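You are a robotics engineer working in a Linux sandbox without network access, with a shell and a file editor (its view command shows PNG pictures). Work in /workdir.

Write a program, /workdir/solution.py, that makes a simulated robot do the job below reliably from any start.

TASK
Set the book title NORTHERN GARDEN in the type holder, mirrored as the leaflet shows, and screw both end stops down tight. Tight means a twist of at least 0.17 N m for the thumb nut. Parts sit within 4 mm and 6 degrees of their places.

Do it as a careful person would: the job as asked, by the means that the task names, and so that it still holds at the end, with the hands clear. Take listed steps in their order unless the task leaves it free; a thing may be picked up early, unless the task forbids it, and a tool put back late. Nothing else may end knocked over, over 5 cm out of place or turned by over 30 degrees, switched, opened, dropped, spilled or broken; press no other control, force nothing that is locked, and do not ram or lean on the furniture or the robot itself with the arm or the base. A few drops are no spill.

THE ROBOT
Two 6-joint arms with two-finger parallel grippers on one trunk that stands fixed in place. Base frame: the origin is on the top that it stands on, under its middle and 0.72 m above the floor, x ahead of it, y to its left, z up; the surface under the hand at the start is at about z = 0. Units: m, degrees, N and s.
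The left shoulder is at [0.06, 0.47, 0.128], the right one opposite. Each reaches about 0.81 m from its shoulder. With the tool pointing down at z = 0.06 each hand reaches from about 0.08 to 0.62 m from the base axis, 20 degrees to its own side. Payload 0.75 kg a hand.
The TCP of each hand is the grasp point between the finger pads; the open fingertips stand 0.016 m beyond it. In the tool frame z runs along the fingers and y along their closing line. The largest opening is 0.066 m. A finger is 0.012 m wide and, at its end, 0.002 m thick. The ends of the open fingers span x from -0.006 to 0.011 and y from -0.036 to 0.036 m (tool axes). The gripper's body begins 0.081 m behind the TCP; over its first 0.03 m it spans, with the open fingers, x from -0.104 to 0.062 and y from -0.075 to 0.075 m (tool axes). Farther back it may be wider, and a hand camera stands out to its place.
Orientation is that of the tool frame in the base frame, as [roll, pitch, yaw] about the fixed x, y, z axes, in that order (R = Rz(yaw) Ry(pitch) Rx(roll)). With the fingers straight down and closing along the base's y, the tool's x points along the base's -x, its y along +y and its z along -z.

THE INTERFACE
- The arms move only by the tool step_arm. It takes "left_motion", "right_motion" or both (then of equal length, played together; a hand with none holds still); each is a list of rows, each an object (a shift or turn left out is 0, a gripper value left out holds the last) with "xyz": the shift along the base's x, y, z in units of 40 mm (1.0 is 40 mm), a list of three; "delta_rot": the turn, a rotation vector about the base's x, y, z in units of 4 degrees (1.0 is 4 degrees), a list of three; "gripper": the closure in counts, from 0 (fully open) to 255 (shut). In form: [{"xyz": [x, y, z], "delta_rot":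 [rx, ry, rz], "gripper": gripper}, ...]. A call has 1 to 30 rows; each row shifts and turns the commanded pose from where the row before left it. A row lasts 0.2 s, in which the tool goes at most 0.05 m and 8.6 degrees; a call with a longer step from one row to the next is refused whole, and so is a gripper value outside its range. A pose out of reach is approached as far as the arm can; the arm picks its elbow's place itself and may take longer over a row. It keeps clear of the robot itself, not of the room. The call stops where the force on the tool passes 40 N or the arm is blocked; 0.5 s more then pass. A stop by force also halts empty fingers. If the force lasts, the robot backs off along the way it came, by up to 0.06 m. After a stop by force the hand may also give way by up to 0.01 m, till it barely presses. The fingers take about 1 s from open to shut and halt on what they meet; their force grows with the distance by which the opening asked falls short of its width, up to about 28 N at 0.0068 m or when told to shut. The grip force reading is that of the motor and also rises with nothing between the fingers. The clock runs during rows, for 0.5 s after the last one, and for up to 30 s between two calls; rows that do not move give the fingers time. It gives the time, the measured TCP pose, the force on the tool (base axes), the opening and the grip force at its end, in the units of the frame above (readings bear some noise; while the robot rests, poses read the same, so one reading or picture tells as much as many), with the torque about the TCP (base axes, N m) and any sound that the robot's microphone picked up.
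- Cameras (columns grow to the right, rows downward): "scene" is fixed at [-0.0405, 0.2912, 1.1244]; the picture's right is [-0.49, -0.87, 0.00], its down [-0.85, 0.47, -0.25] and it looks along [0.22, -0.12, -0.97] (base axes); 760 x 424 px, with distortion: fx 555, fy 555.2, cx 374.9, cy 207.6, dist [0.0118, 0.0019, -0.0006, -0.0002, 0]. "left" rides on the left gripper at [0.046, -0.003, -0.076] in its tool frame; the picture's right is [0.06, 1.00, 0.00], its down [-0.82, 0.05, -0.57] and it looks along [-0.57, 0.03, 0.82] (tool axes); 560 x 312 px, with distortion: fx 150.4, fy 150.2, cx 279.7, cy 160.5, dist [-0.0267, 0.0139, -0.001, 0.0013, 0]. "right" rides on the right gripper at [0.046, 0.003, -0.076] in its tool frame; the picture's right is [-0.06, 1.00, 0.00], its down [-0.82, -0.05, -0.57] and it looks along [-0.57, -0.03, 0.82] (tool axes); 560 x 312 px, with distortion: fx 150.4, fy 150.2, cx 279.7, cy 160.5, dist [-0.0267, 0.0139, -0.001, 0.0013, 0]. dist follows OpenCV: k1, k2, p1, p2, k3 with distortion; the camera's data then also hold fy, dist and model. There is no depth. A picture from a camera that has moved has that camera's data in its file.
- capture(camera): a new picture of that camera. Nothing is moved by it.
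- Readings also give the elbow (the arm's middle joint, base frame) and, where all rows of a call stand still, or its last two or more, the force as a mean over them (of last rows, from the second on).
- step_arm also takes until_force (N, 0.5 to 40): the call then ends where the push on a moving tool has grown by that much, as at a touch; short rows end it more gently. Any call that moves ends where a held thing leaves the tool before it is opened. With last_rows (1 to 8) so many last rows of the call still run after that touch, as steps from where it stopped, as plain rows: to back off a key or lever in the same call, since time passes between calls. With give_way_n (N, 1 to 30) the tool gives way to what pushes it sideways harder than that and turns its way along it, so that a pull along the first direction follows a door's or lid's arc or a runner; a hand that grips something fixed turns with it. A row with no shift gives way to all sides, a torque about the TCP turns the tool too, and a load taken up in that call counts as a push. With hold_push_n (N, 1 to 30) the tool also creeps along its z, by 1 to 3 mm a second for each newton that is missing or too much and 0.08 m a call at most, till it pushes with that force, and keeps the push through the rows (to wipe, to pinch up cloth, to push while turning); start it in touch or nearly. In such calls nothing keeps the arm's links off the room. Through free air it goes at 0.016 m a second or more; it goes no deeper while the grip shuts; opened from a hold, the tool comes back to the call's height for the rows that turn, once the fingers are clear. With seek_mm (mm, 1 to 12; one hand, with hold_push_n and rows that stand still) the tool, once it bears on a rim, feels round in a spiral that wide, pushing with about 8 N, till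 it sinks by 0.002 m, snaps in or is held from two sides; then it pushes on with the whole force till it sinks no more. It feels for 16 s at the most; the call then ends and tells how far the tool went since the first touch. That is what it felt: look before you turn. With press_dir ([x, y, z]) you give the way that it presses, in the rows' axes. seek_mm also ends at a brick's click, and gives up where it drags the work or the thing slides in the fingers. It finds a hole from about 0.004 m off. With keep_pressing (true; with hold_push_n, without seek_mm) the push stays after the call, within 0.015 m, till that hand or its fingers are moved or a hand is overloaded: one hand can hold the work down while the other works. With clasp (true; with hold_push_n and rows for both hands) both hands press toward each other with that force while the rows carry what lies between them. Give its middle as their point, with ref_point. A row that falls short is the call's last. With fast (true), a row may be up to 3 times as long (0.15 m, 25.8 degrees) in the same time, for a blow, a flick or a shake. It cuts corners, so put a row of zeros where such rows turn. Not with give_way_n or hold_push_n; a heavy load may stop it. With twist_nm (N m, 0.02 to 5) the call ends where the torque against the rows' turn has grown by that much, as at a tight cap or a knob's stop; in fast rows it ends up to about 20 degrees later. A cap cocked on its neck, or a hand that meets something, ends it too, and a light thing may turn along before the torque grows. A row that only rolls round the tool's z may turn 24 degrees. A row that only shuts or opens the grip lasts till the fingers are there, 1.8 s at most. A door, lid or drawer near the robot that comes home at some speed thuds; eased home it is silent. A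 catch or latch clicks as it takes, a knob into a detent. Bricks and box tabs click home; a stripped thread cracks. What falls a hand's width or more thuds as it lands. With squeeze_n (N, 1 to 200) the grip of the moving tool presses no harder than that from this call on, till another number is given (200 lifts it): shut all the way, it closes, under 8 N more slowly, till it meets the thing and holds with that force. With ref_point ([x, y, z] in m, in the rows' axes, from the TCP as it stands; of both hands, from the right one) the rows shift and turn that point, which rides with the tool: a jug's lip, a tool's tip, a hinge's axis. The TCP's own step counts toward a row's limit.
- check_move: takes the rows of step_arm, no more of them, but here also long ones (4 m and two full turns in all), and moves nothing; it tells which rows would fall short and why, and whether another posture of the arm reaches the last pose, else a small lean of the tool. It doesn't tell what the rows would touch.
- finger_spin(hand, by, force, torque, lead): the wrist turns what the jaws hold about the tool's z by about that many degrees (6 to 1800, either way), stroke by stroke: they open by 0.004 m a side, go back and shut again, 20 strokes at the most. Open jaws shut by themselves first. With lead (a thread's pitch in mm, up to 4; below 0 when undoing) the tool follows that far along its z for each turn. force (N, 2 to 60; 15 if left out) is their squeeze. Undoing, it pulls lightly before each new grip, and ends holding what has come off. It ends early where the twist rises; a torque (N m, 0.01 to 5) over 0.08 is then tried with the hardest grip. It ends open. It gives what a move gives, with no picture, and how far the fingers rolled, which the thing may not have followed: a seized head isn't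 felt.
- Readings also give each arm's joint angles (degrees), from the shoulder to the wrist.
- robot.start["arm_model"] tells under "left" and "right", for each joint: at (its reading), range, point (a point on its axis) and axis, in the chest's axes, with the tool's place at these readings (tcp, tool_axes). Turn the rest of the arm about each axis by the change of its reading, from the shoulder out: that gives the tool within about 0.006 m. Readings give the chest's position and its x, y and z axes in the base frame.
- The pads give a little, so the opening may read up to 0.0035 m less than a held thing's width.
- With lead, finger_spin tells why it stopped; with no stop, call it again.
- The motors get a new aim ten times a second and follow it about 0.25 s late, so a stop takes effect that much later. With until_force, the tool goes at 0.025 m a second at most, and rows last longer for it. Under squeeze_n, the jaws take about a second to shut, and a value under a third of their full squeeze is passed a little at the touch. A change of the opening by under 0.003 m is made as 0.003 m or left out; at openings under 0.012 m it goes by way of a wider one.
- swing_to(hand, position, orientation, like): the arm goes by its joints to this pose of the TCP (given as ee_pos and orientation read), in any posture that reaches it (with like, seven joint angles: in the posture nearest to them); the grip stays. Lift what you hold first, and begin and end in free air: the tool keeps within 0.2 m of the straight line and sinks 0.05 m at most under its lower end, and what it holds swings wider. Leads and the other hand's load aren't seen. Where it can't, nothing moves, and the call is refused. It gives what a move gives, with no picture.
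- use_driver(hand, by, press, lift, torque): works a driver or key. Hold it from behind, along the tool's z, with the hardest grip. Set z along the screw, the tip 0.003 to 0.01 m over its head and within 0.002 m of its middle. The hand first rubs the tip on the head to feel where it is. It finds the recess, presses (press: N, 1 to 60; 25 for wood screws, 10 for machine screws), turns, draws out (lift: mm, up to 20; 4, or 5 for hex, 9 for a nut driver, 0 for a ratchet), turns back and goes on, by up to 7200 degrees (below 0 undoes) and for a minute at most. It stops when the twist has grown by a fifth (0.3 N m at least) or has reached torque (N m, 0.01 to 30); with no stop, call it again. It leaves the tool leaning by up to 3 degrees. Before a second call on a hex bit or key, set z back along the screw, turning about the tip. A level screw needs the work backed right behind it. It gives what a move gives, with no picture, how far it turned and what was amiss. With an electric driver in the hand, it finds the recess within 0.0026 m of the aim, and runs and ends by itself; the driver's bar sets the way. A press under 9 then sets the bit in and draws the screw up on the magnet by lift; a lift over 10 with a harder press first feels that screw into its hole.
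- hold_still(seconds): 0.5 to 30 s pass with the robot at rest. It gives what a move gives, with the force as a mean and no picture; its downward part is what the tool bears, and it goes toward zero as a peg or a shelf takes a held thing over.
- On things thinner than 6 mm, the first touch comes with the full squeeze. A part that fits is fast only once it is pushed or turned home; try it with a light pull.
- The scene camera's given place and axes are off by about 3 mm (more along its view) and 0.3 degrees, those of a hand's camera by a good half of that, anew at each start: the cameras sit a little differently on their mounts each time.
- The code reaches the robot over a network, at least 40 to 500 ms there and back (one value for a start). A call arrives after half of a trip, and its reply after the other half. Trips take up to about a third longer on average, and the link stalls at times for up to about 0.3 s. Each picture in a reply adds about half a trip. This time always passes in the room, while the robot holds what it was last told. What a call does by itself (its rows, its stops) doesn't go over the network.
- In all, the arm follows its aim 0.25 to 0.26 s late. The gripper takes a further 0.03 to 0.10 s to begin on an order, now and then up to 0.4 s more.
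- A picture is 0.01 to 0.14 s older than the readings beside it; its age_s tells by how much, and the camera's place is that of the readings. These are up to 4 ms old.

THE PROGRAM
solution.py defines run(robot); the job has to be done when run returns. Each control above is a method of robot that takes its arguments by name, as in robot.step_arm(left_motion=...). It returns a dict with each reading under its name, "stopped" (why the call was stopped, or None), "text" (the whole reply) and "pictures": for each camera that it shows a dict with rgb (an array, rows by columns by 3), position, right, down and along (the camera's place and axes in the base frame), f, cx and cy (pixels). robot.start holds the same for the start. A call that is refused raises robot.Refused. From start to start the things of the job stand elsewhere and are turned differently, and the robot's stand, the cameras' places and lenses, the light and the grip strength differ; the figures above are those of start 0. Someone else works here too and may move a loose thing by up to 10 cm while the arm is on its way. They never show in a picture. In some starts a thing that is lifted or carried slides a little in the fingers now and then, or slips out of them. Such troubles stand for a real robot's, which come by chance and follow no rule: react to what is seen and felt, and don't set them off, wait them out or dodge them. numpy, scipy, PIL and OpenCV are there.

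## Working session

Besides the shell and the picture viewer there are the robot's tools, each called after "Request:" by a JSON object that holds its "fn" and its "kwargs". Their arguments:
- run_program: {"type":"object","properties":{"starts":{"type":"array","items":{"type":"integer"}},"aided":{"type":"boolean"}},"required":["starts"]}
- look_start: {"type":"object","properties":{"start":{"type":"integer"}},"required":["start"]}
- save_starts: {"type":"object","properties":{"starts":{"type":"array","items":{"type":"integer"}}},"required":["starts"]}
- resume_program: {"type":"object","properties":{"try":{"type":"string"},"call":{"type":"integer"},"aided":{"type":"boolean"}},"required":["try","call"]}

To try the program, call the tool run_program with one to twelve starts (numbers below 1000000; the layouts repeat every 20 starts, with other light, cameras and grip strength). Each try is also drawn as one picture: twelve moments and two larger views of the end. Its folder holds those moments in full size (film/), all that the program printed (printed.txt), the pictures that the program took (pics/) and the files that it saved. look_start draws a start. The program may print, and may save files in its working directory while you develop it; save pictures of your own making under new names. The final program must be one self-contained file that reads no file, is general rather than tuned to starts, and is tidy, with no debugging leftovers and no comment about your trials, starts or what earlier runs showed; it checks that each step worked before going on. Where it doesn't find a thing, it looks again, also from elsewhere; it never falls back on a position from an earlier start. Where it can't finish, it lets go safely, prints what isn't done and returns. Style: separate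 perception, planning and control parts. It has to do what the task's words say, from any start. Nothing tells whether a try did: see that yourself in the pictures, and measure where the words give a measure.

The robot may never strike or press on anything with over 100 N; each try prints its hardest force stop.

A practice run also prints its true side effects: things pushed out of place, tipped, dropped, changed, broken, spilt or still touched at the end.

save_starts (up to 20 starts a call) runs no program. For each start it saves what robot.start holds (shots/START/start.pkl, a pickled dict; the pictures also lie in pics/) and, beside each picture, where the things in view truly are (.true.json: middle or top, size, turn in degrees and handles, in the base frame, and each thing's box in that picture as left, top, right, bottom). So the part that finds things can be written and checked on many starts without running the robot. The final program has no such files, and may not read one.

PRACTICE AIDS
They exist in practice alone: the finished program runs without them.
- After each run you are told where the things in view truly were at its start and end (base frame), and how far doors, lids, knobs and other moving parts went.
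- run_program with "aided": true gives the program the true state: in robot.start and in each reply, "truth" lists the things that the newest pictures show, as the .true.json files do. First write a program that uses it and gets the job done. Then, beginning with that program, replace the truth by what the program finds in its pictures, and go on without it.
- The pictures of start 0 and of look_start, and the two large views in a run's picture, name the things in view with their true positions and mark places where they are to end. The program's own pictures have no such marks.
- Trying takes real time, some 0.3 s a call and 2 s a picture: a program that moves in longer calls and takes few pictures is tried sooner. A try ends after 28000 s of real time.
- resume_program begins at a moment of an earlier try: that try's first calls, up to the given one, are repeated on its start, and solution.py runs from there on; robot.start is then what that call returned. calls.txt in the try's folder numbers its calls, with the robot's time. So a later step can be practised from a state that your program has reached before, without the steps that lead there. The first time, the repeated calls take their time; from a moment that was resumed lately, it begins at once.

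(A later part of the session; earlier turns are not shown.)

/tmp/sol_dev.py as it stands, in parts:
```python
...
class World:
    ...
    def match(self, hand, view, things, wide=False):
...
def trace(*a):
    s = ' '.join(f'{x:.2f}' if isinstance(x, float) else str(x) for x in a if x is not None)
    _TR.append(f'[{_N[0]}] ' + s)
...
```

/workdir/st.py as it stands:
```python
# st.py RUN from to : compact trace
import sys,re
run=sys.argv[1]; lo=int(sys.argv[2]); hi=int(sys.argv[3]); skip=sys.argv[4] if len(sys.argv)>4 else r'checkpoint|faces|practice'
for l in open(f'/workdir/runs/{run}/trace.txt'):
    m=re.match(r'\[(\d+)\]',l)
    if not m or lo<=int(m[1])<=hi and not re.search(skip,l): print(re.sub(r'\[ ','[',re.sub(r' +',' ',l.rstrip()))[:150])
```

View /workdir/v/a.png

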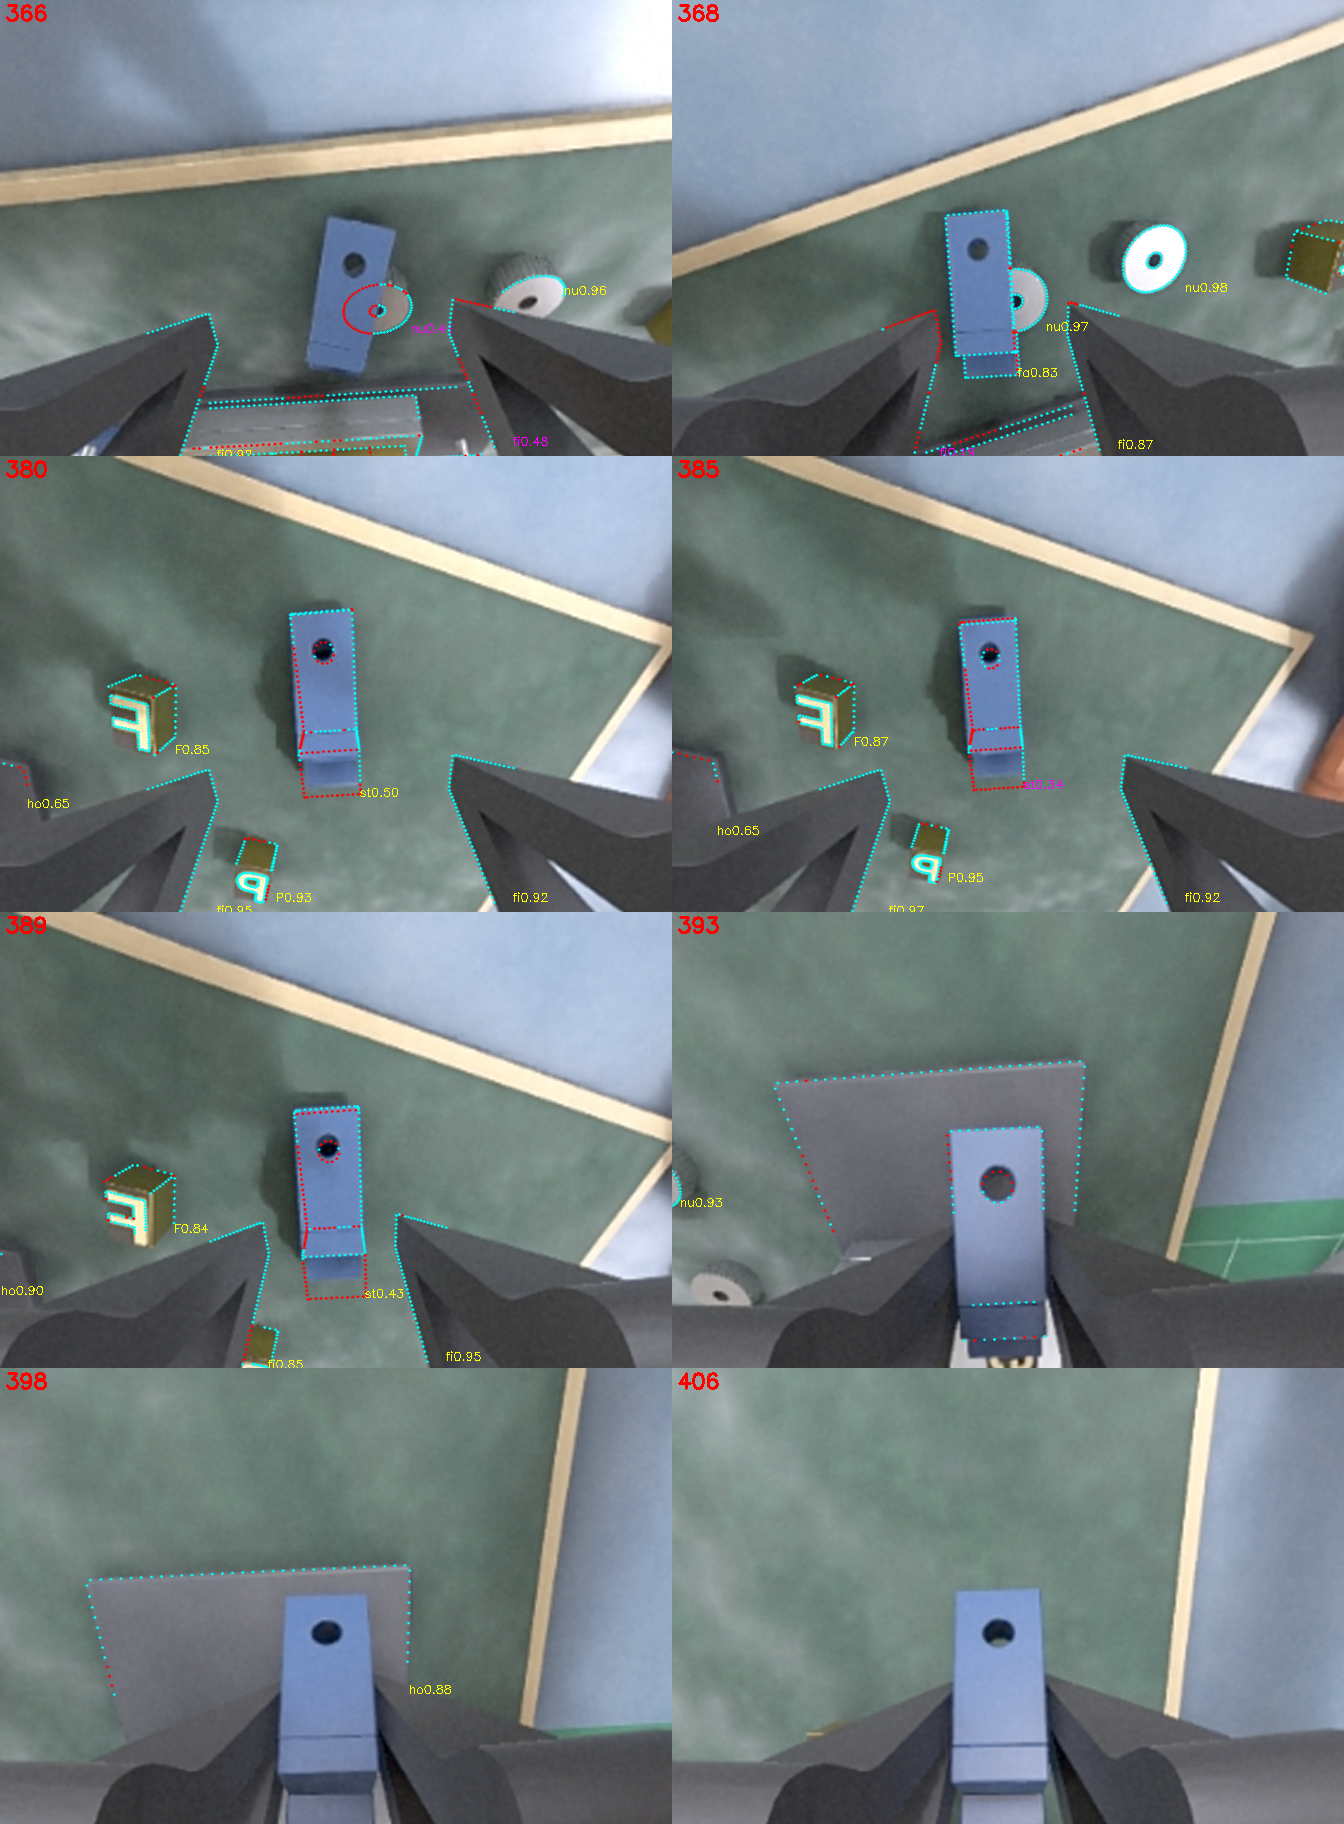

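```bash
cd /workdir; grep -n "DROP\|TROUBLE" runs/024_start2[158]/trace.txt | cut -c1-120 | grep -v practice; python st.py 024_start21 690 790 'checkpoint|faces|practice|  nut|\] +\d+ \[' | head -50
```

```text
runs/024_start21/trace.txt:225:[315] DROP 'stop' [297.8  96.9]
runs/024_start21/trace.txt:230:[321] TROUBLE the far end stop a part is not where it was
runs/024_start21/trace.txt:252:[358] DROP 'stop' [320.8  16. ]
runs/024_start21/trace.txt:279:[410] DROP 'nut' [246.7 111.8]
runs/024_start21/trace.txt:372:[745] TROUBLE setting on the near nut the arm was stopped on its way
runs/024_start21/trace.txt:378:[788] TROUBLE setting on the near nut the part is not to be found, or cannot be stood up
runs/024_start21/trace.txt:384:[832] TROUBLE setting on the near nut the part is not to be found, or cannot be stood up
runs/024_start21/trace.txt:392:[882] TROUBLE setting on the near nut the part is not to be found, or cannot be stood up
runs/024_start21/trace.txt:398:[924] TROUBLE setting on the near nut the part is not to be found, or cannot be stood up
runs/024_start25/trace.txt:237:[341] DROP 'stop' [234.5 -55.7]
runs/024_start25/trace.txt:276:[432] DROP 'nut' [328.3 -25.9]
runs/024_start25/trace.txt:430:[753] DROP 'nut' [ 248.  -101.2]
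runs/024_start28/trace.txt:225:[338] DROP 'stop' [247.2 112.4]
runs/024_start28/trace.txt:256:[407] DROP 'stop' [218.8 -65.3]
runs/024_start28/trace.txt:263:[430] TROUBLE the near end stop a part is not where it was
runs/024_start28/trace.txt:268:[443] TROUBLE the near end stop a part is not where it was
runs/024_start28/trace.txt:300:[513] DROP 'nut' [286.6  39.3]
runs/024_start28/trace.txt:487:[853] TROUBLE setting on the far nut a nut has come off its stud
runs/024_start28/trace.txt:499:[887] TROUBLE setting on the far nut the arm was stopped on its way
runs/024_start28/trace.txt:511:[922] TROUBLE setting on the far nut the arm was stopped on its way
runs/024_start28/trace.txt:521:[951] TROUBLE setting on the far nut the arm was stopped on its way
[724] candidate [111.7 -146.3 13.8] [-0.5 -0.9 -0.1] 0.69 True
[730] fitted [111.2 -154. 7. ] [-1. 0.1 0. ] 0.46 False
[730] candidate [116.8 -268.3 13.8] [-0.9 -0.3 -0. ] 0.62 True
[736] fitted [117.3 -260.8 19.4] [-1. -0. -0.] 0.44 True
[736] candidate [117. -262.6 16.8] [-0.1 1. -0. ] 0.62 True
[742] fitted [110.2 -242.4 7.2] [-0.8 -0.3 -0.6] 0.43 False
[742] candidate [116.3 -304.2 9.7] [1. -0.2 -0.1] 0.57 True
[745] TROUBLE setting on the near nut the arm was stopped on its way
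[781] candidate [111.1 -145.5 28.7] [-0.2 1. 0. ] 0.61 False
[781] candidate [110.9 -194.7 15.5] [-0.5 -0.8 0. ] 0.60 True
[781] candidate [116.3 -272.5 12.7] [-0.1 1. 0.1] 0.58 True
[788] fitted [116. -272.9 18.5] [-0.9 0.5 0.1] 0.44 True
[788] TROUBLE setting on the near nut the part is not to be found, or cannot be stood up
```

```bash
cd /workdir; grep -h "  nut " runs/024_start28/trace.txt | cut -c1-100 | head -20; echo; grep -h "  nut " runs/024_start25/trace.txt | cut -c1-100 | head -40
```

```text
[558]   nut [ 20.2 112.3  23.6] 0.92 0.72 [218.7  16.8]
[570]   nut [ 20.  112.   21.7] 0.95 0.78 [218.9  17.2]
[583]   nut [ 19.9 111.9  20.2] 0.95 0.82 [219.1  17.5]
[591]   nut [ 19.8 111.9  19.3] 0.95 0.82 [218.9  17.3]
[600]   nut [ 19.7 111.9  18.6] 0.91 0.81 [218.8  17.7]
[607]   nut [ 19.7 111.9  17.6] 0.92 0.81 [219.1  17.7]
[617]   nut [ 19.6 111.9  17. ] 0.89 0.82 [219.2  17.5]
[626]   nut [ 19.6 111.9  16.3] 0.87 0.80 [219.1  17.6]
[701]   nut [ 19.6 111.9  16.2] 0.88 0.83 [219.4  16.3]
[766]   nut [ 19.6 111.9  16.1] 0.21 0.75 [221.6   8.2]
[830]   nut [ 19.6 111.9  16.2] 0.88 0.85 [222.2   6.4]

[463]   nut [ 20.3 112.1  23.4] 0.90 0.72 [225.8  17.2]
[471]   nut [ 20.2 111.9  22.3] 0.93 0.75 [226.1  17.4]
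[481]   nut [ 20.2 111.9  21.7] 0.89 0.74 [226.1  17.4]
[492]   nut [ 20.2 111.8  20.9] 0.92 0.75 [225.8  17.5]
[501]   nut [ 20.2 111.7  20. ] 0.90 0.75 [226.3  17.7]
[508]   nut [ 20.2 111.7  19.2] 0.89 0.73 [226.  18.]
[521]   nut [ 20.2 111.6  18.8] 0.87 0.68 [225.4  18.1]
[531]   nut [ 20.2 111.6  17.8] 0.86 0.71 [225.4  18.4]
[617]   nut [ 20.2 111.6  17.6] 0.87 0.73 [225.8  17. ]
[693]   nut [ 20.2 111.6  17.7] 0.89 0.67 [226.9  10.7]
[816]   nut [ -20.7 -112.9   24. ] 0.86 0.53 [225.6   5.8]
[826]   nut [ -20.7 -112.9   23. ] 0.79 0.61 [225.2   5.5]
[835]   nut [ -20.6 -113.    22.1] 0.85 0.60 [225.2   5.4]
[844]   nut [ -20.5 -113.    21.3] 0.84 0.56 [224.7   4.5]
[856]   nut [ -20.5 -113.    20.5] 0.85 0.54 [224.3   4.3]
[868]   nut [ -20.4 -113.    19.9] 0.80 0.51 [223.7   3.3]
[880]   nut [ -20.4 -113.    18.8] 0.81 0.60 [223.   3.]
[897]   nut [ -20.3 -113.1   18.1] 0.82 0.61 [222.6   2.4]
```

```bash
cd /workdir; python st.py 024_start25 531 750 'checkpoint|faces|practice' | awk '/twist/{t=t" "$3; next} {if(t)print "   tw",t; t=""; print}' | cut -c1-140 | head -40;  python st.py 024_start21 405 440 | head; python st.py 024_start21 585 724 'checkpoint|faces|practice|  nut|\] +\d+ \[|twist' | head -30
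```

```text
[531] nut [20.2 111.6 17.8] 0.86 0.71 [225.4 18.4]
[532] 21 [0.6 0.6 -0.1 -0.5 0.2] [0. -0.1 -0.1] -0.14 23.50 the torque grew by the amount asked; the
   tw  0.15 0.27 0.25 0.35 0.26 0.24 0.15 0.10 0.21 0.17 0.22 0.27
[558] 22 [0.1 1.4 0.3 0.2 -0.3] [0.2 -1. 0.7] -0.10 23.50 the torque grew by the amount asked; the
   tw  0.26 0.30 0.31 0.32 0.24 0.08 0.22 0.25 0.27 0.35 0.12 0.06
[589] 23 [1.1 1.1 1.1 -0.1 0.2] [0.9 -1. 0.4] -0.11 23.50 the torque grew by the amount asked; the
   tw  0.17 0.36 0.32 0.35 0.28 0.12 0.17 0.29 0.32 0.34 0.11 0.09
[617] nut [20.2 111.6 17.6] 0.87 0.73 [225.8 17. ]
[619] 24 [0.8 1.5 0.6 -0.3 0.5] [0.2 0.6 -0.3] -0.10 24.10 the torque grew by the amount asked; the
   tw  0.24 0.16 0.11 0.06 0.14 0.09 0.25 0.34 0.32 0.35 0.27 0.32
[647] 25 [0.2 1.2 0.5 -0.3 0.4] [0.3 -1.4 -0.3] -0.17 24.10 the torque grew by the amount asked; the
   tw  0.25 0.18 0.15 0.07 0.04 0.10 0.16 0.24 0.30 0.33 0.33 0.26
[673] 26 [-2.9 1.4 0.5 -0.1 -0.3] [-2.3 4.3 5.2] -0.15 23.20 the torque grew by the amount asked; the
   tw  0.16 0.16 0.16 0.26 0.24 0.27 0.09 0.08 0.17 0.18 0.12 0.10
[693] nut [20.2 111.6 17.7] 0.89 0.67 [226.9 10.7]
[697] 27 [-3.1 1.3 -0.7 0.1 -0.6] [-2.1 2.9 4.5] -0.15 23.20 the torque grew by the amount asked; the
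   tw  0.11 0.17 0.26 0.27 0.29 0.31 0.32 0.10 0.13 0.12 0.27 -0.01
[726] 28 [-1.6 2. -0.3 -0.2 0.3] [-3.9 6. 6.4] -0.25 22.60 the torque grew by the amount asked; the
   tw  0.08 0.10 0.13 0.22 0.13 0.27 0.07 0.10 0.11 0.15 0.44
[743] --- nut right [335. -92.2]
[746] see 0.93
[748] see 0.92
[749] grasp [0.2 -0.5 0.8 0.1 -0.3 -0.3] [0.8 2. 2.7]
[750] width 24.10 24.50
[406] grasp [-0.1 0.6 -3.4 0. -0.2 -0.1] [0.9 -0.9 1.4]
[407] width 23.80 24.50
[410] DROP 'nut' [246.7 111.8]
[413] --- search 'nut' [238.3 127. 95.4]
[421] candidate [255.3 60.7 46.7] [-1. -0.1 -0.2] 0.64 True
[429] fitted [255.8 73.9 41.8] [-0.3 0.9 0.1] 0.47 False
[429] candidate [254. 27.4 51. ] [0.9 -0.3 0.1] 0.59 True
[437] fitted [256.1 35.5 42.1] [-1. 0.2 -0.1] 0.39 False
[437] candidate [238.2 260.1 35.8] [0.3 0.5 -0.8] 0.47 True
[587] look ho0.71 nu0.96 [-0.5 -0.4 -1.3 -0.6 -1.5 0.4]
[595] aimed [-0.5 -0.1 7. -0.6 -0.3 -0.3] [1.3 -1.7 -1.3]
[596] pushed [0.9 0.7 4.5 -0.2 -0.3 0.3] [-3. 6. 2.6]
[597] pushed [1.1 0.5 4.3 -0.2 -0.4 0.3] [1. 0.7 17.7]
[600] look ho0.65 nu0.95 [-0.6 -0.4 -1.5 -0.4 -2. 0.5]
[603] aimed [0.1 -0.9 6.7 -0.3 0.4 -0. ] [1. -1. -0.4]
[604] pushed [-0.8 -0.5 2.8 -0.2 -0.2 0. ] [1.4 -1.3 1.8]
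[605] pushed [-0.4 -1.2 -0.3 -0.2 -0.2 -0.1] [-1.8 2.8 8.5]
[724] candidate [111.7 -146.3 13.8] [-0.5 -0.9 -0.1] 0.69 True
```

```bash
cd /workdir; python - <<'E'
import glob,re,numpy as np
for f in sorted(glob.glob('runs/024_*/trace.txt')+glob.glob('runs/019_*/trace.txt')+glob.glob('runs/018_*/trace.txt')):
    free=[];tw=[];out=[]
    def flush():
        global free,tw
        if tw: print(f[5:16],f'free {np.mean(free):.3f}±{np.std(free):.3f} n{len(free)} |',' '.join(tw)[:150])
        free=[];tw=[]
    for l in open(f):
        m=re.match(r'\[\d+\]\s+\d+ \[.*?\] \[.*?\] (\S+) (\S+)(.*)',l)
        if m:
            if m[3].strip(): tw.append('S')
            else: free.append(float(m[1]))
        elif 'twist' in l: tw.append('/'.join(str(int(round(100*float(v)))) for v in l.split()[2:]))
        elif '---' in l: flush()
    flush()
E
```

```text
018_start21 free 0.056±0.019 n59 | 7 5 4 5 0 7 4 5 4 2 3 0 6 3 5 8 3 3 3 3 1 4 3 -1 3 1 5 7 -3 6 3 3 3 4 2 4 7 7 1 3 5 6 6 5 4 0 6 8 3 9 7 3 5 8 2 6 4 8 7 4 -2 2 3 5 -2 5 5 1 1 6 4 7 2 
018_start23 free 0.055±0.029 n58 | 5 5 3 6 -1 5 0 1 0 4 2 0 2 0 1 -1 1 2 0 -5 -1 3 1 1 1 7 5 9 9 4 5 3 7 10 3 9 6 1 2 7 4 0 6 2 1 7 1 7 6 6 3 3 3 4 5 4 5 4 5 3 4 7 5 0 4 2 0 2 8 7 2 1 3
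018_start25 free 0.005±0.027 n226 | S 27/18/22 27/19/19 32/19/21 35/15/15 18 8 15 22 32/17/16 26/20/19 5 4 S 9 11 12 8 15 18 20 25/21/16 30/23/17 28/21/21 26/17/16 13 S 22 27/20/23 29/19
018_start26 free 0.063±0.026 n59 | 5 6 3 7 5 4 6 5 3 7 5 3 8 2 1 8 0 6 3 1 11 7 7 3 6 5 6 6 6 5 3 3 6 5 3 8 9 4 9 1 10 0 6 7 9 6 6 6 8 8 5 5 5 2 5 4 2 7 13 5 3 4 -3 5 2 10 10 4 2 2 7 7 
018_start27 free 0.058±0.029 n60 | 2 2 6 7 8 1 4 3 10 3 7 9 5 5 3 5 7 3 7 4 7 8 3 4 5 8 3 8 -1 6 4 5 10 6 8 5 7 2 4 2 -2 7 9 8 6 1 5 3 6 6 3 7 5 8 1 5 9 4 3 7 8 6 3 7 5 8 8 2 1 7 2 3 6 
018_start28 free 0.055±0.031 n60 | 3 3 -1 1 5 -2 2 3 2 2 -2 2 3 1 3 -4 -4 3 -2 -2 -2 -3 0 4 6 5 7 7 9 5 9 6 6 5 -1 3 1 -2 0 0 0 0 -2 3 -2 -1 4 -2 9 8 9 3 10 3 6 7 5 5 7 9 8 10 6 5 9 4 7
018_start31 free 0.057±0.021 n59 | 7 3 5 8 4 5 4 4 9 3 6 7 6 0 4 7 5 6 4 8 6 5 7 7 6 7 8 8 5 2 4 4 2 11 6 6 2 1 7 4 -1 2 10 5 6 8 4 9 -1 7 9 4 2 3 2 3 6 0 4 6 6 3 1 4 5 7 3 7 0 8 8 8 6 
019_start27 free 0.062±0.029 n21 | S 28/21/14 27/25/19 29/26/25 37/33/29
019_start27 free 0.045±0.027 n21 | S 20 30/25/22 31/31/16 38/30/27
024_start20 free 0.049±0.030 n21 | S 18 23 24/17/26 23 28/21/20 40/29/24
024_start20 free 0.044±0.023 n21 | S 27/18/13 32/22/22 33/25/21 37/29/23
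024_start21 free 0.053±0.025 n21 | S 22 27/21/18 30/24/17 35/29/18 34/27/25
024_start23 free 0.036±0.024 n22 | S 23 25/21/18 30/17/17 27/23/16 21 21 23 19 17 12 9 19 S 25/21/18 28/23/17 32/20/20 30/20/16 32/23/16 23 20 22 26/23/21 32/28/26
024_start23 free 0.068±0.036 n22 | S 18 35/27/18 30/22/14 27/20/15 29/22/22 28/17/14 20 19 26/12/14 28/20/15 33/27/19 35/13/10 S 19 15 11 -3 7 18 18 31/29/25
024_start24 free 0.032±0.026 n21 | S 17 22 26/20/21 26/15/14 22 19 19 15 16 10 13 30/29/21 S 27/20/19 32/24/20 26/17/15 33/23/15 34/17/14 11 19 27/17/16 25/21/16 36/23/19 10 8 S 30/17/1
024_start24 free 0.046±0.026 n21 | S 20 26/22/18 30/20/18 33/24/20 32/26/22 34/27/19 24/16/17 26/14/13 21 23 29/24/22 29/24/17 S 20 11 15 6 4 3 26/15/15 27/23/22 32/26/28
024_start25 free 0.044±0.026 n21 | S 15 27/20/18 25/14/14 35/25/22 26/19/11 24/20/13 15 10 21 17 22 27/21/15 S 26/18/15 30/21/18 31/20/22 32/23/14 24/9/8 8 22 25/14/17 27/23/15 35/28/19
024_start25 free 0.049±0.029 n21 | S 21 24/16/15 26/27/22 17 19 14 18 12 3 15 18 30/28/21 S 27/21/19 30/21/16 31/28/25 26/22/18 26/10/5 17 17 23 27/19/18 31/21/21 13 14 S 31/27/22 22 23
024_start28 free 0.022±0.033 n22 | S 21 28/20/13 26/23/18 23 31/20/16 13 8 14 17 21 7 1 S 18 31/21/17 28/24/14 28/23/18 27/24/18 12 16 16 26/17/16 30/21/20 28/24/18 6 S 26/23/21 27/22/1
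```

```bash
cd /workdir; for s in 20 21 23 24 25 28; do echo == $s; python rt.py 024_start$s 300 | grep -v "  *see \| grasp\| width\| put \|faces" | sed 's/ open .* to / to /; s/--- shift fallen//; s/candidate/c/; s/TRUE ?//' | cut -c1-115 | awk -F'[][]' -v s=$s '!(s==21 && $2>440) && !(s==28 && $2>850)'; done
```

```text
== 20
[413] --- stop left [331.9 108. ]
[422] DROP 'stop' [327. 92.2]
[425] --- stop left [295. 157.2]
[436] look ho0.71 st0.80 [-0.8 -1.7 0.8 -0.4 0.9 -0.2]
[439] look ho0.64 st0.73 [-0.7 -1.7 0.7 -0.1 1.2 -0.2]
[445] aimed [ 0.3 0.9 24.9 -3.6 0. -0. ] [ 1.1 -2. -0.3]
[446] pushed [-1. 0. 15.1 -3.9 0.3 0.1] [ 1.1 -1.7 1.6]
[447] look ho0.60 st0.82 [-0.3 -1.8 0.9 -0.1 3.6 -0.2]
[448] pushed [-0.9 -0.6 2.8 -1.4 0.2 -0. ] [-2.3 5.1 -0.8]
[449] look ho0.59 st0.70 [-0.3 -1.7 1. 0. 4. -0.2]
[450] pushed [-0.8 0.1 -1. -0.1 -0.1 -0. ] [ 1.4 -0.5 9.8]
[453] left [-0.7 0.3 -0.6 0. -0. -0.1] [-1.3 0.2 -3.4]
[453] quality 0.58 [225.1 12.7] -0.08
[453] --- stop right [332.2 38.5]
[462] DROP 'stop' [279.8 -22.1]
[465] --- search 'stop' [246.8 -69.1 94.8]
[473] c [345.7 -7.8 22.4] [ 0. -0.5 -0.9] 0.66 True
[481] fitted [345.8 -7.5 22.5] [ 0. -0.5 -0.9] 0.63 True 
[481]  stop right [317.2 -15.7 21.8] [ 0. -0.5 -0.9] rank 2 pitch -0.00 -0.00 -0.00 to [ 198. -182.] 60
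[496] --- search 'stop' [ 191.3 -208.6 23.7]
[504] c [ 196.8 -180.2 21.4] [ 0. -0.5 -0.9] 0.64 True
[512] fitted [ 196.6 -180.3 21.7] [ 0. -0.5 -0.9] 0.60 True 
[512]  stop right [ 189.8 -209.3 21.8] [ 0. -0.5 -0.9] rank 1 pitch -21.47 42.00 65.00 to [ 198. -182.] 90
[527] --- search 'stop' [ 224.1 -194. 35.4]
[535] c [ 196.7 -182. 17.9] [1. 0. 0.] 0.70 True
[543] fitted [ 196.8 -182.2 18. ] [ 1. -0. 0.] 0.67 True 
[543]  stop right [ 223.9 -194.6 18.2] [ 1. -0. 0.] rank 0 pitch 42.00 -32.00 -48.00 to [ 198. -182.] 0
[558] --- search 'stop' [ 227.6 -178.9 18.2]
[564] --- stop right [ 227.6 -184.3]
[571] look ho0.80 st0.65 [ 1.3 -0.4 0.4 0.4 1. -0.1]
[573] look ho0.76 st0.78 [ 1.7 -0.3 0.1 0.4 1.1 -0.1]
[575] aimed [ 0.2 0.4 25.4 -3.8 -0.2 0.3] [-1. -2.5 -1.6]
[576] pushed [ 0.4 1.5 16.9 -4.1 -0.1 -0.1] [ 0.3 -0.2 2.2]
[577] look ho0.68 st0.87 [ 1.8 -0.3 -0.3 0.4 -0.7 -0.2]
[578] pushed [ 0.5 0.3 3.7 -1.1 0.3 -0. ] [-0.6 -3.7 0.6]
[579] look ho0.73 st0.61 [ 1.4 -0.3 1.1 0.3 -3.2 -0.2]
[580] pushed [-0. 0.2 -0.6 -0.2 0. -0.1] [-0.9 -1. 5.4]
[583] left [ 0.2 -0.5 -0.6 0. 0. -0.2] [ 0.5 0.1 -3.2]
[583] quality 0.65 [224.3 13.5] 0.02
[583] --- shift nut right [331.8 -41.5 8. ] [0. 0. 1.] rank 0 pitch 0.00 0.00 0.00 to [306. -2.] -30
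[597] --- nut left [303.6 1.3]
[713] DROP 'nut' [318.7 -96.7]
[716] --- nut right [308.4 -96.1]
== 21
[307] --- stop left [326.6 108.4]
[315] DROP 'stop' [297.8 96.9]
[318] --- stop left [297.9 87. ]
[321] TROUBLE the far end stop a part is not where it was
[324] --- search 'stop' [297.9 87. 8. ]
[330] --- stop left [296.4 114.7]
[337] look ho0.69 st0.68 [-1. 0.8 0.6 -0.1 -0. 0.6]
[339] look ho0.61 st0.65 [-0.9 0.8 0.6 0.1 0.2 0.5]
[340] aimed [-0. 0.1 23.6 -3.6 0.5 -0.1] [-0.5 -1.3 -1.4]
[341] pushed [ 0.8 0.1 18.5 -4. -0.1 0. ] [ 1.7 0.1 11.8]
[342] look ho0.57 st0.73 [-0.8 0.7 -0. 0.3 0.3 0.4]
[343] pushed [-0.5 -0.7 5.6 -1.5 -0.3 0. ] [-2.2 3.2 0.1]
[344] look ho0.50 st0.66 [-0.6 0.7 -0.2 0.3 1.2 0.5]
[345] pushed [-0.1 -0.9 -0.1 -0.4 -0.1 0.2] [ 1.2 -2.2 2.1]
[348] left [ 0.1 0.6 0.1 0. -0. 0.4] [-0.3 0.7 -4.1]
[348] quality 0.57 [218.7 13.8] -0.19
[348] --- stop right [326.4 38.5]
[358] DROP 'stop' [320.8 16. ]
[361] --- stop right [322.7 36.3]
[374] look ho0.80 st0.80 [-0.9 -1. -0.2 -1.1 -0.4 -0.6]
[376] look ho0.73 st0.81 [-0.9 -1. -0.2 -1.1 -0.4 -0.6]
[384] aimed [-0.5 0.4 23.8 -4.1 -0.2 -0.1] [-0.8 -1.3 -1.5]
[385] pushed [-0.6 -1. 19.3 -4.4 -0.1 -0.2] [ 0.9 -1. 10.9]
[386] pushed [-1. -1.8 18.1 -4.7 0.1 0.1] [-0.4 1.2 10. ]
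[389] look ho0.71 st0.83 [-0.8 -0.9 -1.3 -1.1 2.3 -0. ]
[391] aimed [-0.4 -0. 23.8 -4.1 -0.1 -0. ] [ 1.1 1.5 -0.5]
[392] pushed [ 0.2 0.8 18.6 -4.2 0. -0. ] [-0.5 -0.1 3.8]
[393] look ho0.75 st0.88 [-0.7 -0.9 -1.4 -1.1 2.9 0. ]
[394] pushed [ 0.5 -0.2 6.4 -1.6 -0.1 -0. ] [-2.1 -4.6 0.8]
[395] look ho0.77 st0.78 [-0.7 -0.9 -1.5 -0.8 2.8 0.1]
[396] pushed [ 1.1 -0.2 0.7 -0.3 -0.2 0.2] [0.2 0.7 2.3]
[399] left [-0.2 1. -0.2 0. -0. -0.4] [ 0.1 0.3 -3.6]
[399] quality 0.63 [219.1 13.9] -0.37
[399] --- nut left [326.2 -41.6]
[410] DROP 'nut' [246.7 111.8]
[413] --- search 'nut' [238.3 127. 95.4]
[421] c [255.3 60.7 46.7] [-1. -0.1 -0.2] 0.64 True
[429] fitted [255.8 73.9 41.8] [-0.3 0.9 0.1] 0.47 False 
[429] c [254. 27.4 51. ] [ 0.9 -0.3 0.1] 0.59 True
[437] fitted [256.1 35.5 42.1] [-1. 0.2 -0.1] 0.39 False 
[437] c [238.2 260.1 35.8] [ 0.3 0.5 -0.8] 0.47 True
== 23
[329] --- stop left [325.1 112.5]
[337] DROP 'stop' [243.1 113.3]
[340] --- search 'stop' [237.7 129.2 93.5]
[348] c [194.6 160.7 25.2] [ 1. -0.2 0.1] 0.67 True
[356] fitted [194.3 160.4 25.5] [ 1. -0.2 0. ] 0.70 True 
[356]  stop left [201.7 188.7 19.9] [ 1. -0.2 0. ] rank 1 pitch 0.00 11.03 11.03 to [210. 202.] 60
[357] TROUBLE the far end stop the arm was stopped on its way
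[360]  stop left [201.6 188.9 19.4] [ 1. -0.2 0.1] rank 1 pitch -0.00 -9.14 -9.14 to [210. 202.] 60
[374] --- search 'stop' [189.1 221.8 19.2]
[382] c [210.3 202.1 17.4] [ 1. -0. 0.] 0.72 True
[390] fitted [210.1 202. 18. ] [ 1. -0. -0.] 0.71 True 
[390]  stop left [188.9 222.9 18.2] [ 1. -0. -0.] rank 0 pitch -25.00 42.00 65.00 to [210. 202.] 0
[406] --- stop left [187.6 215.4]
[412] look ho0.57 st0.73 [-0.4 1.4 0.2 0.2 -0.7 0.2]
[415] look ho0.53 st0.76 [-0.3 1.4 0.2 0.2 -0.2 0.2]
[416] aimed [-0. 0.2 23.7 -3.7 0.3 -0.4] [ 1.9 -3.4 0.7]
[417] pushed [-0.3 0.1 16.7 -3.9 -0.3 0.1] [ 0. -0.3 2.3]
[418] look ho0.52 st0.75 [-0.1 1.4 0.2 0. 1.5 0.2]
[419] pushed [-0.8 -0.3 3.8 -1.3 -0.5 0.3] [-2.2 4.1 0. ]
[420] look ho0.44 st0.73 [-0.1 1.5 0.2 0. 0.8 0.3]
[421] pushed [-0.2 -0.4 -0.7 -0. -0.3 0.2] [-0.2 -1.3 10.9]
[424] left [-0.1 0.2 -0.6 -0. -0. 0.5] [-0.3 -0.5 -4.3]
[424] quality 0.60 [217.6 18.7] 0.07
[424] --- stop right [325.3 42.9]
[436] DROP 'stop' [298.2 3.4]
[439] --- stop right [307.8 17.4]
[447] look ho0.64 st0.71 [ 1.4 -1.1 0. 0.6 1. 0.3]
[450] look ho0.75 st0.74 [ 1.3 -1.1 0. 0.7 0.9 0.4]
[452] aimed [-0.5 -0.1 24.3 -4.4 0.2 0.1] [ 1.4 0.9 -1.1]
[453] pushed [ 0.8 0.9 18.7 -4.1 -0. -0.1] [0.7 1.5 9.2]
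[454] look ho0.72 st0.71 [ 1.5 -1. -0.5 0.9 1.6 0.6]
[455] pushed [-0.5 -0.1 5.5 -1.6 -0.1 -0.1] [-1.1 -6. 2.8]
[456] look ho0.61 st0.67 [ 2.1 -0.8 -4.2 0.6 12.4 0.5]
[457] pushed [-0. 0.1 -0.9 0.2 -0. -0. ] [ 1.1 0.3 14.7]
[460] left [ 1.1 0.5 -0.3 0. -0. -0.6] [-0.1 -0.4 -3.6]
[460] quality 0.75 [217.9 17.9] -0.03
[460] --- nut left [325.2 -37.2]
[608] DROP 'nut' [300.4 -92.3]
[611] --- nut right [299.1 -90.4]
== 24
[399] --- stop left [332.5 114.6]
[406] DROP 'stop' [308. 102.2]
[409] --- stop left [290.6 143.8]
[420] look ho0.73 st0.75 [0.3 1.7 0.3 0. 1.1 1.1]
[423] look ho0.56 st0.78 [ 0.3 1.7 0.3 -0. 1. 1. ]
[424] aimed [ 0.3 0.6 24.5 -3.9 0.2 -0. ] [ 0.6 -2.5 -0.7]
[425] pushed [-1.4 0.6 17.9 -4. -0.1 -0.2] [ 0.9 -0.6 2.4]
[426] look ho0.72 st0.78 [0.4 1.6 0. 0.1 0.2 1. ]
[427] pushed [-1.1 -0.3 3. -1.2 -0.1 -0.3] [-2.3 5. -0.2]
[428] look ho0.59 st0.67 [0.4 1.7 0.2 0.3 1.1 1.2]
[429] pushed [-0.6 0.1 -0.8 -0.3 -0.2 -0.5] [-0.1 0.7 4.9]
[432] left [-0.7 0.6 -0.8 -0. 0. 0. ] [ 0.8 -0.8 -3.5]
[432] quality 0.73 [226.6 18. ] 0.81
[432] --- stop right [333.4 44.2]
[445] DROP 'stop' [331. 25.1]
[448] --- stop right [329.8 41.6]
[457] look ho0.78 st0.77 [ 1. -0.6 -0.1 -1.4 0.2 -0.6]
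[459] look ho0.72 st0.81 [ 1. -0.6 -0.1 -1.4 0. -0.6]
[460] aimed [-0.2 0. 23.8 -4.5 0.2 -0.1] [0.1 0.9 0.5]
[461] pushed [ 0.2 1. 17.6 -4.1 0.2 -0.1] [0.5 0.9 2.4]
[462] look ho0.74 st0.86 [ 1. -0.6 -0.1 -1.4 -0.4 -0.7]
[463] pushed [ 0.6 0.9 3.6 -1.3 0.4 -0.2] [-0.9 -5. 0.5]
[464] look ho0.73 st0.81 [ 1. -0.6 0. -1.3 -0.4 -0.6]
[465] pushed [-0.2 1.3 -0.1 -0.3 0.3 0.1] [ 0.7 -0.2 9.5]
[468] left [ 0.7 1. 0.2 0. 0. -0.4] [ 0.4 -0.8 -3.3]
[468] quality 0.63 [226.3 17.8] 0.35
[468] --- nut left [334.2 -36. ]
[481] DROP 'nut' [328.2 -24.6]
[484] --- nut left [327.6 -21. ]
== 25
[311] --- stop left [333.8 113.2]
[317] look ho0.66 st0.81 [ 0.3 0.4 0.1 -0.6 0.7 -0.2]
[319] look ho0.53 st0.82 [ 0.3 0.4 0.1 -0.6 0.8 -0.2]
[319] aimed [ 0.1 0.3 25. -4.1 0. 0.2] [-0.4 -0.7 1.7]
[320] pushed [ 0.1 -0.2 17.8 -4.1 -0.2 -0. ] [ 0.4 -0.9 2.4]
[321] look ho0.58 st0.82 [ 0.3 0.4 0.1 -0.6 1.1 -0.2]
[322] pushed [-0.3 -0.7 4.8 -1.4 -0.1 -0.1] [-2.8 4.3 0.2]
[323] look ho0.55 st0.72 [ 0.2 0.5 0.2 -0.4 1.2 0.2]
[324] pushed [-0.5 0.1 -0.9 -0.1 -0.1 -0.3] [-0.6 -1. 2. ]
[327] left [-0.2 1. 0.2 -0. 0. 0.2] [ 0.2 0.7 -3.7]
[327] quality 0.58 [227.2 17.9] 0.50
[327] --- stop right [334.5 43.5]
[341] DROP 'stop' [234.5 -55.7]
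[344] --- search 'stop' [205.8 -94.9 94.1]
[352] c [200.2 -95.4 27.6] [-1. -0. -0.] 0.70 True
[360] fitted [200. -95.2 27.1] [-1. -0. -0.] 0.68 True 
[360]  stop right [229.7 -93.2 26.9] [-1. -0. -0.] rank 1 pitch 0.00 -0.84 -0.84 to [ 197. -178.] 30
[372] --- search 'stop' [ 222.3 -159.5 21.2]
[380] c [ 196.9 -179.8 18.2] [-1. 0. -0.] 0.77 True
[388] fitted [ 196.8 -180. 18.3] [-1. -0. -0.] 0.78 True 
[388]  stop right [ 221.5 -163.3 18.2] [-1. -0. -0.] rank 0 pitch -25.00 42.00 65.00 to [ 197. -178.] -60
[404] --- stop right [ 216. -196.8]
[410] look ho0.83 st0.73 [0.4 0.3 0.7 0. 1. 0.8]
[412] look ho0.76 st0.73 [0.4 0.3 0.7 0.1 0.9 0.8]
[416] aimed [-0.1 -0.2 24.3 -4.2 0.1 0.2] [ 1.2 0.8 -0.7]
[417] pushed [-0. 0.7 18.3 -4.3 0.1 0.1] [0.6 1.1 4.1]
[418] look ho0.82 st0.76 [0.5 0.3 0.6 0.2 0.4 0.9]
[419] pushed [-0.2 0.8 4.3 -1.4 0.3 -0.2] [-0.7 -4.8 0.2]
[420] look ho0.76 st0.76 [0.6 0.4 0.6 0.2 0.7 1.1]
[421] pushed [-0.4 1.1 -0. -0.4 -0. -0.3] [2.1 0.6 2.7]
[424] left [ 1.1 1.1 0.3 0. -0. -0.7] [-0.5 0.1 -3.1]
[424] quality 0.62 [225.7 15.9] -0.57
[424] --- nut left [334.8 -37. ]
[432] DROP 'nut' [328.3 -25.9]
[435] --- nut left [326.8 -28.1]
[753] DROP 'nut' [ 248. -101.2]
[756] --- search 'nut' [ 201.5 -105.4 92.5]
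[764] c [188.7 -30.6 47.1] [ 0.2 1. -0.1] 0.64 True
[771] fitted [187.6 -24.4 40.6] [-0.8 -0.6 -0.1] 0.56 False TRUE [199.0, -21.0, 43.0] yaw -92 tilt 0
[771] c [ 247. -101.6 23.2] [-0.1 0.1 1. ] 0.64 True
[779] fitted [ 247.1 -101.8 23.1] [-0. 0. 1.] 0.61 True 
[779]  nut right [ 247. -101.7 17.3] [-0. 0. 1.] rank 0 pitch -0.00 0.69 0.69 to [317. -98.] -30
[795] --- nut right [316.8 -98.9]
== 28
[328] --- stop left [324.1 113.6]
[338] DROP 'stop' [247.2 112.4]
[341] --- search 'stop' [237.6 131.2 93.6]
[349] c [256.6 118. 32.7] [-0.9 0. 0.5] 0.67 True
[357] fitted [256.4 117.7 32.9] [-0.9 0. 0.5] 0.67 True 
[357]  stop left [278.5 136.6 26.4] [-0.9 0. 0.5] rank 0 pitch 25.00 -32.00 -36.67 to [306. 181.] 0
[373] --- stop left [329.6 186.6]
[383] look ho0.66 st0.78 [-1.9 -1.3 -0.3 -0.1 -0.4 -0.6]
[386] look ho0.54 st0.65 [-1.8 -1.3 -0.4 -0.3 -0.3 -0.8]
[389] aimed [-0.2 -0.1 24. -3.7 0.1 -0. ] [ 1.6 -3.9 1.3]
[390] pushed [-0.5 0.1 15.9 -3.8 0.3 -0.2] [ 0.2 -2.6 3.1]
[391] look ho0.63 st0.69 [-1.8 -1.4 -0.4 -0.2 -0.1 -0.9]
[392] pushed [-0.5 -0.6 2.8 -1.3 -0.2 -0. ] [-1.8 2.3 -0.7]
[393] look ho0.55 st0.75 [-1.7 -1.3 -0.2 -0.1 0.5 -0.4]
[394] pushed [-1. -0.8 -1.2 -0.4 -0. -0.1] [ 0.6 -0.7 5. ]
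[397] left [-0.7 0.2 -0.7 -0. -0. -0.3] [-1.8 1. -3.5]
[397] quality 0.76 [219. 16.6] 0.15
[397] --- stop right [325.1 43. ]
[407] DROP 'stop' [218.8 -65.3]
[410] --- search 'stop' [201.9 -98.9 94.5]
[418] c [ 104.4 -100.8 15.5] [ 1. 0.1 -0.1] 0.34 True
[428] --- shift stop right [ 231.7 -130.7 8. ] [0. 0. 1.] rank 0 pitch -0.00 0.00 0.00 to [318. 25.] 0
[430] TROUBLE the near end stop a part is not where it was
[433] --- search 'stop' [ 231.4 -130.9 8. ]
[441] --- stop right [ 230.5 -150.1]
[443] TROUBLE the near end stop a part is not where it was
[446] --- search 'stop' [ 230.6 -150.2 8. ]
[454] c [ 237. -120.2 24.4] [-0. 0.5 0.9] 0.54 True
[462] fitted [ 232.5 -135.9 24.6] [0. 0.5 0.9] 0.67 True 
[462]  stop right [ 240.1 -107.1 24.1] [0. 0.5 0.9] rank 0 pitch 0.00 27.94 27.94 to [ 186. -179.] -30
[478] --- stop right [ 204.8 -161.5]
[489] look ho0.78 st0.66 [ 1.2 -0.9 0.6 -0.2 1.1 -0.1]
[492] look ho0.85 st0.63 [ 1.2 -0.9 0.5 -0.3 1.1 -0.1]
[492] aimed [-0.1 0.6 25. -4.2 -0.1 -0.2] [0.2 1.2 2.4]
[493] pushed [-0.4 0.3 18.1 -4.2 -0.1 0.1] [0.4 1.4 2. ]
[494] look ho0.86 st0.72 [ 1.2 -0.9 0.5 -0.3 0.5 -0.1]
[495] pushed [-0.7 -0.6 3.6 -1.2 -0.2 -0. ] [-2.2 -5.1 -0.7]
[496] look ho0.80 st0.70 [ 1.3 -0.8 0.4 -0. 0.4 -0.1]
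[497] pushed [ 0.5 0.3 -1. -0.2 -0. -0.2] [0. 0.1 7.6]
[500] left [ 1.1 0.6 -0.3 0. -0. -0.4] [ 0.5 1.5 -2.8]
[500] quality 0.60 [220. 16.7] 0.12
[500] --- nut left [326.1 -36.2]
[513] DROP 'nut' [286.6 39.3]
[516] --- shift nut left [284.3 39.9 8. ] [0. 0. 1.] rank 0 pitch -0.00 0.00 0.00 to [302. 1.] 0
[530] --- nut left [303.7 0.3]
```

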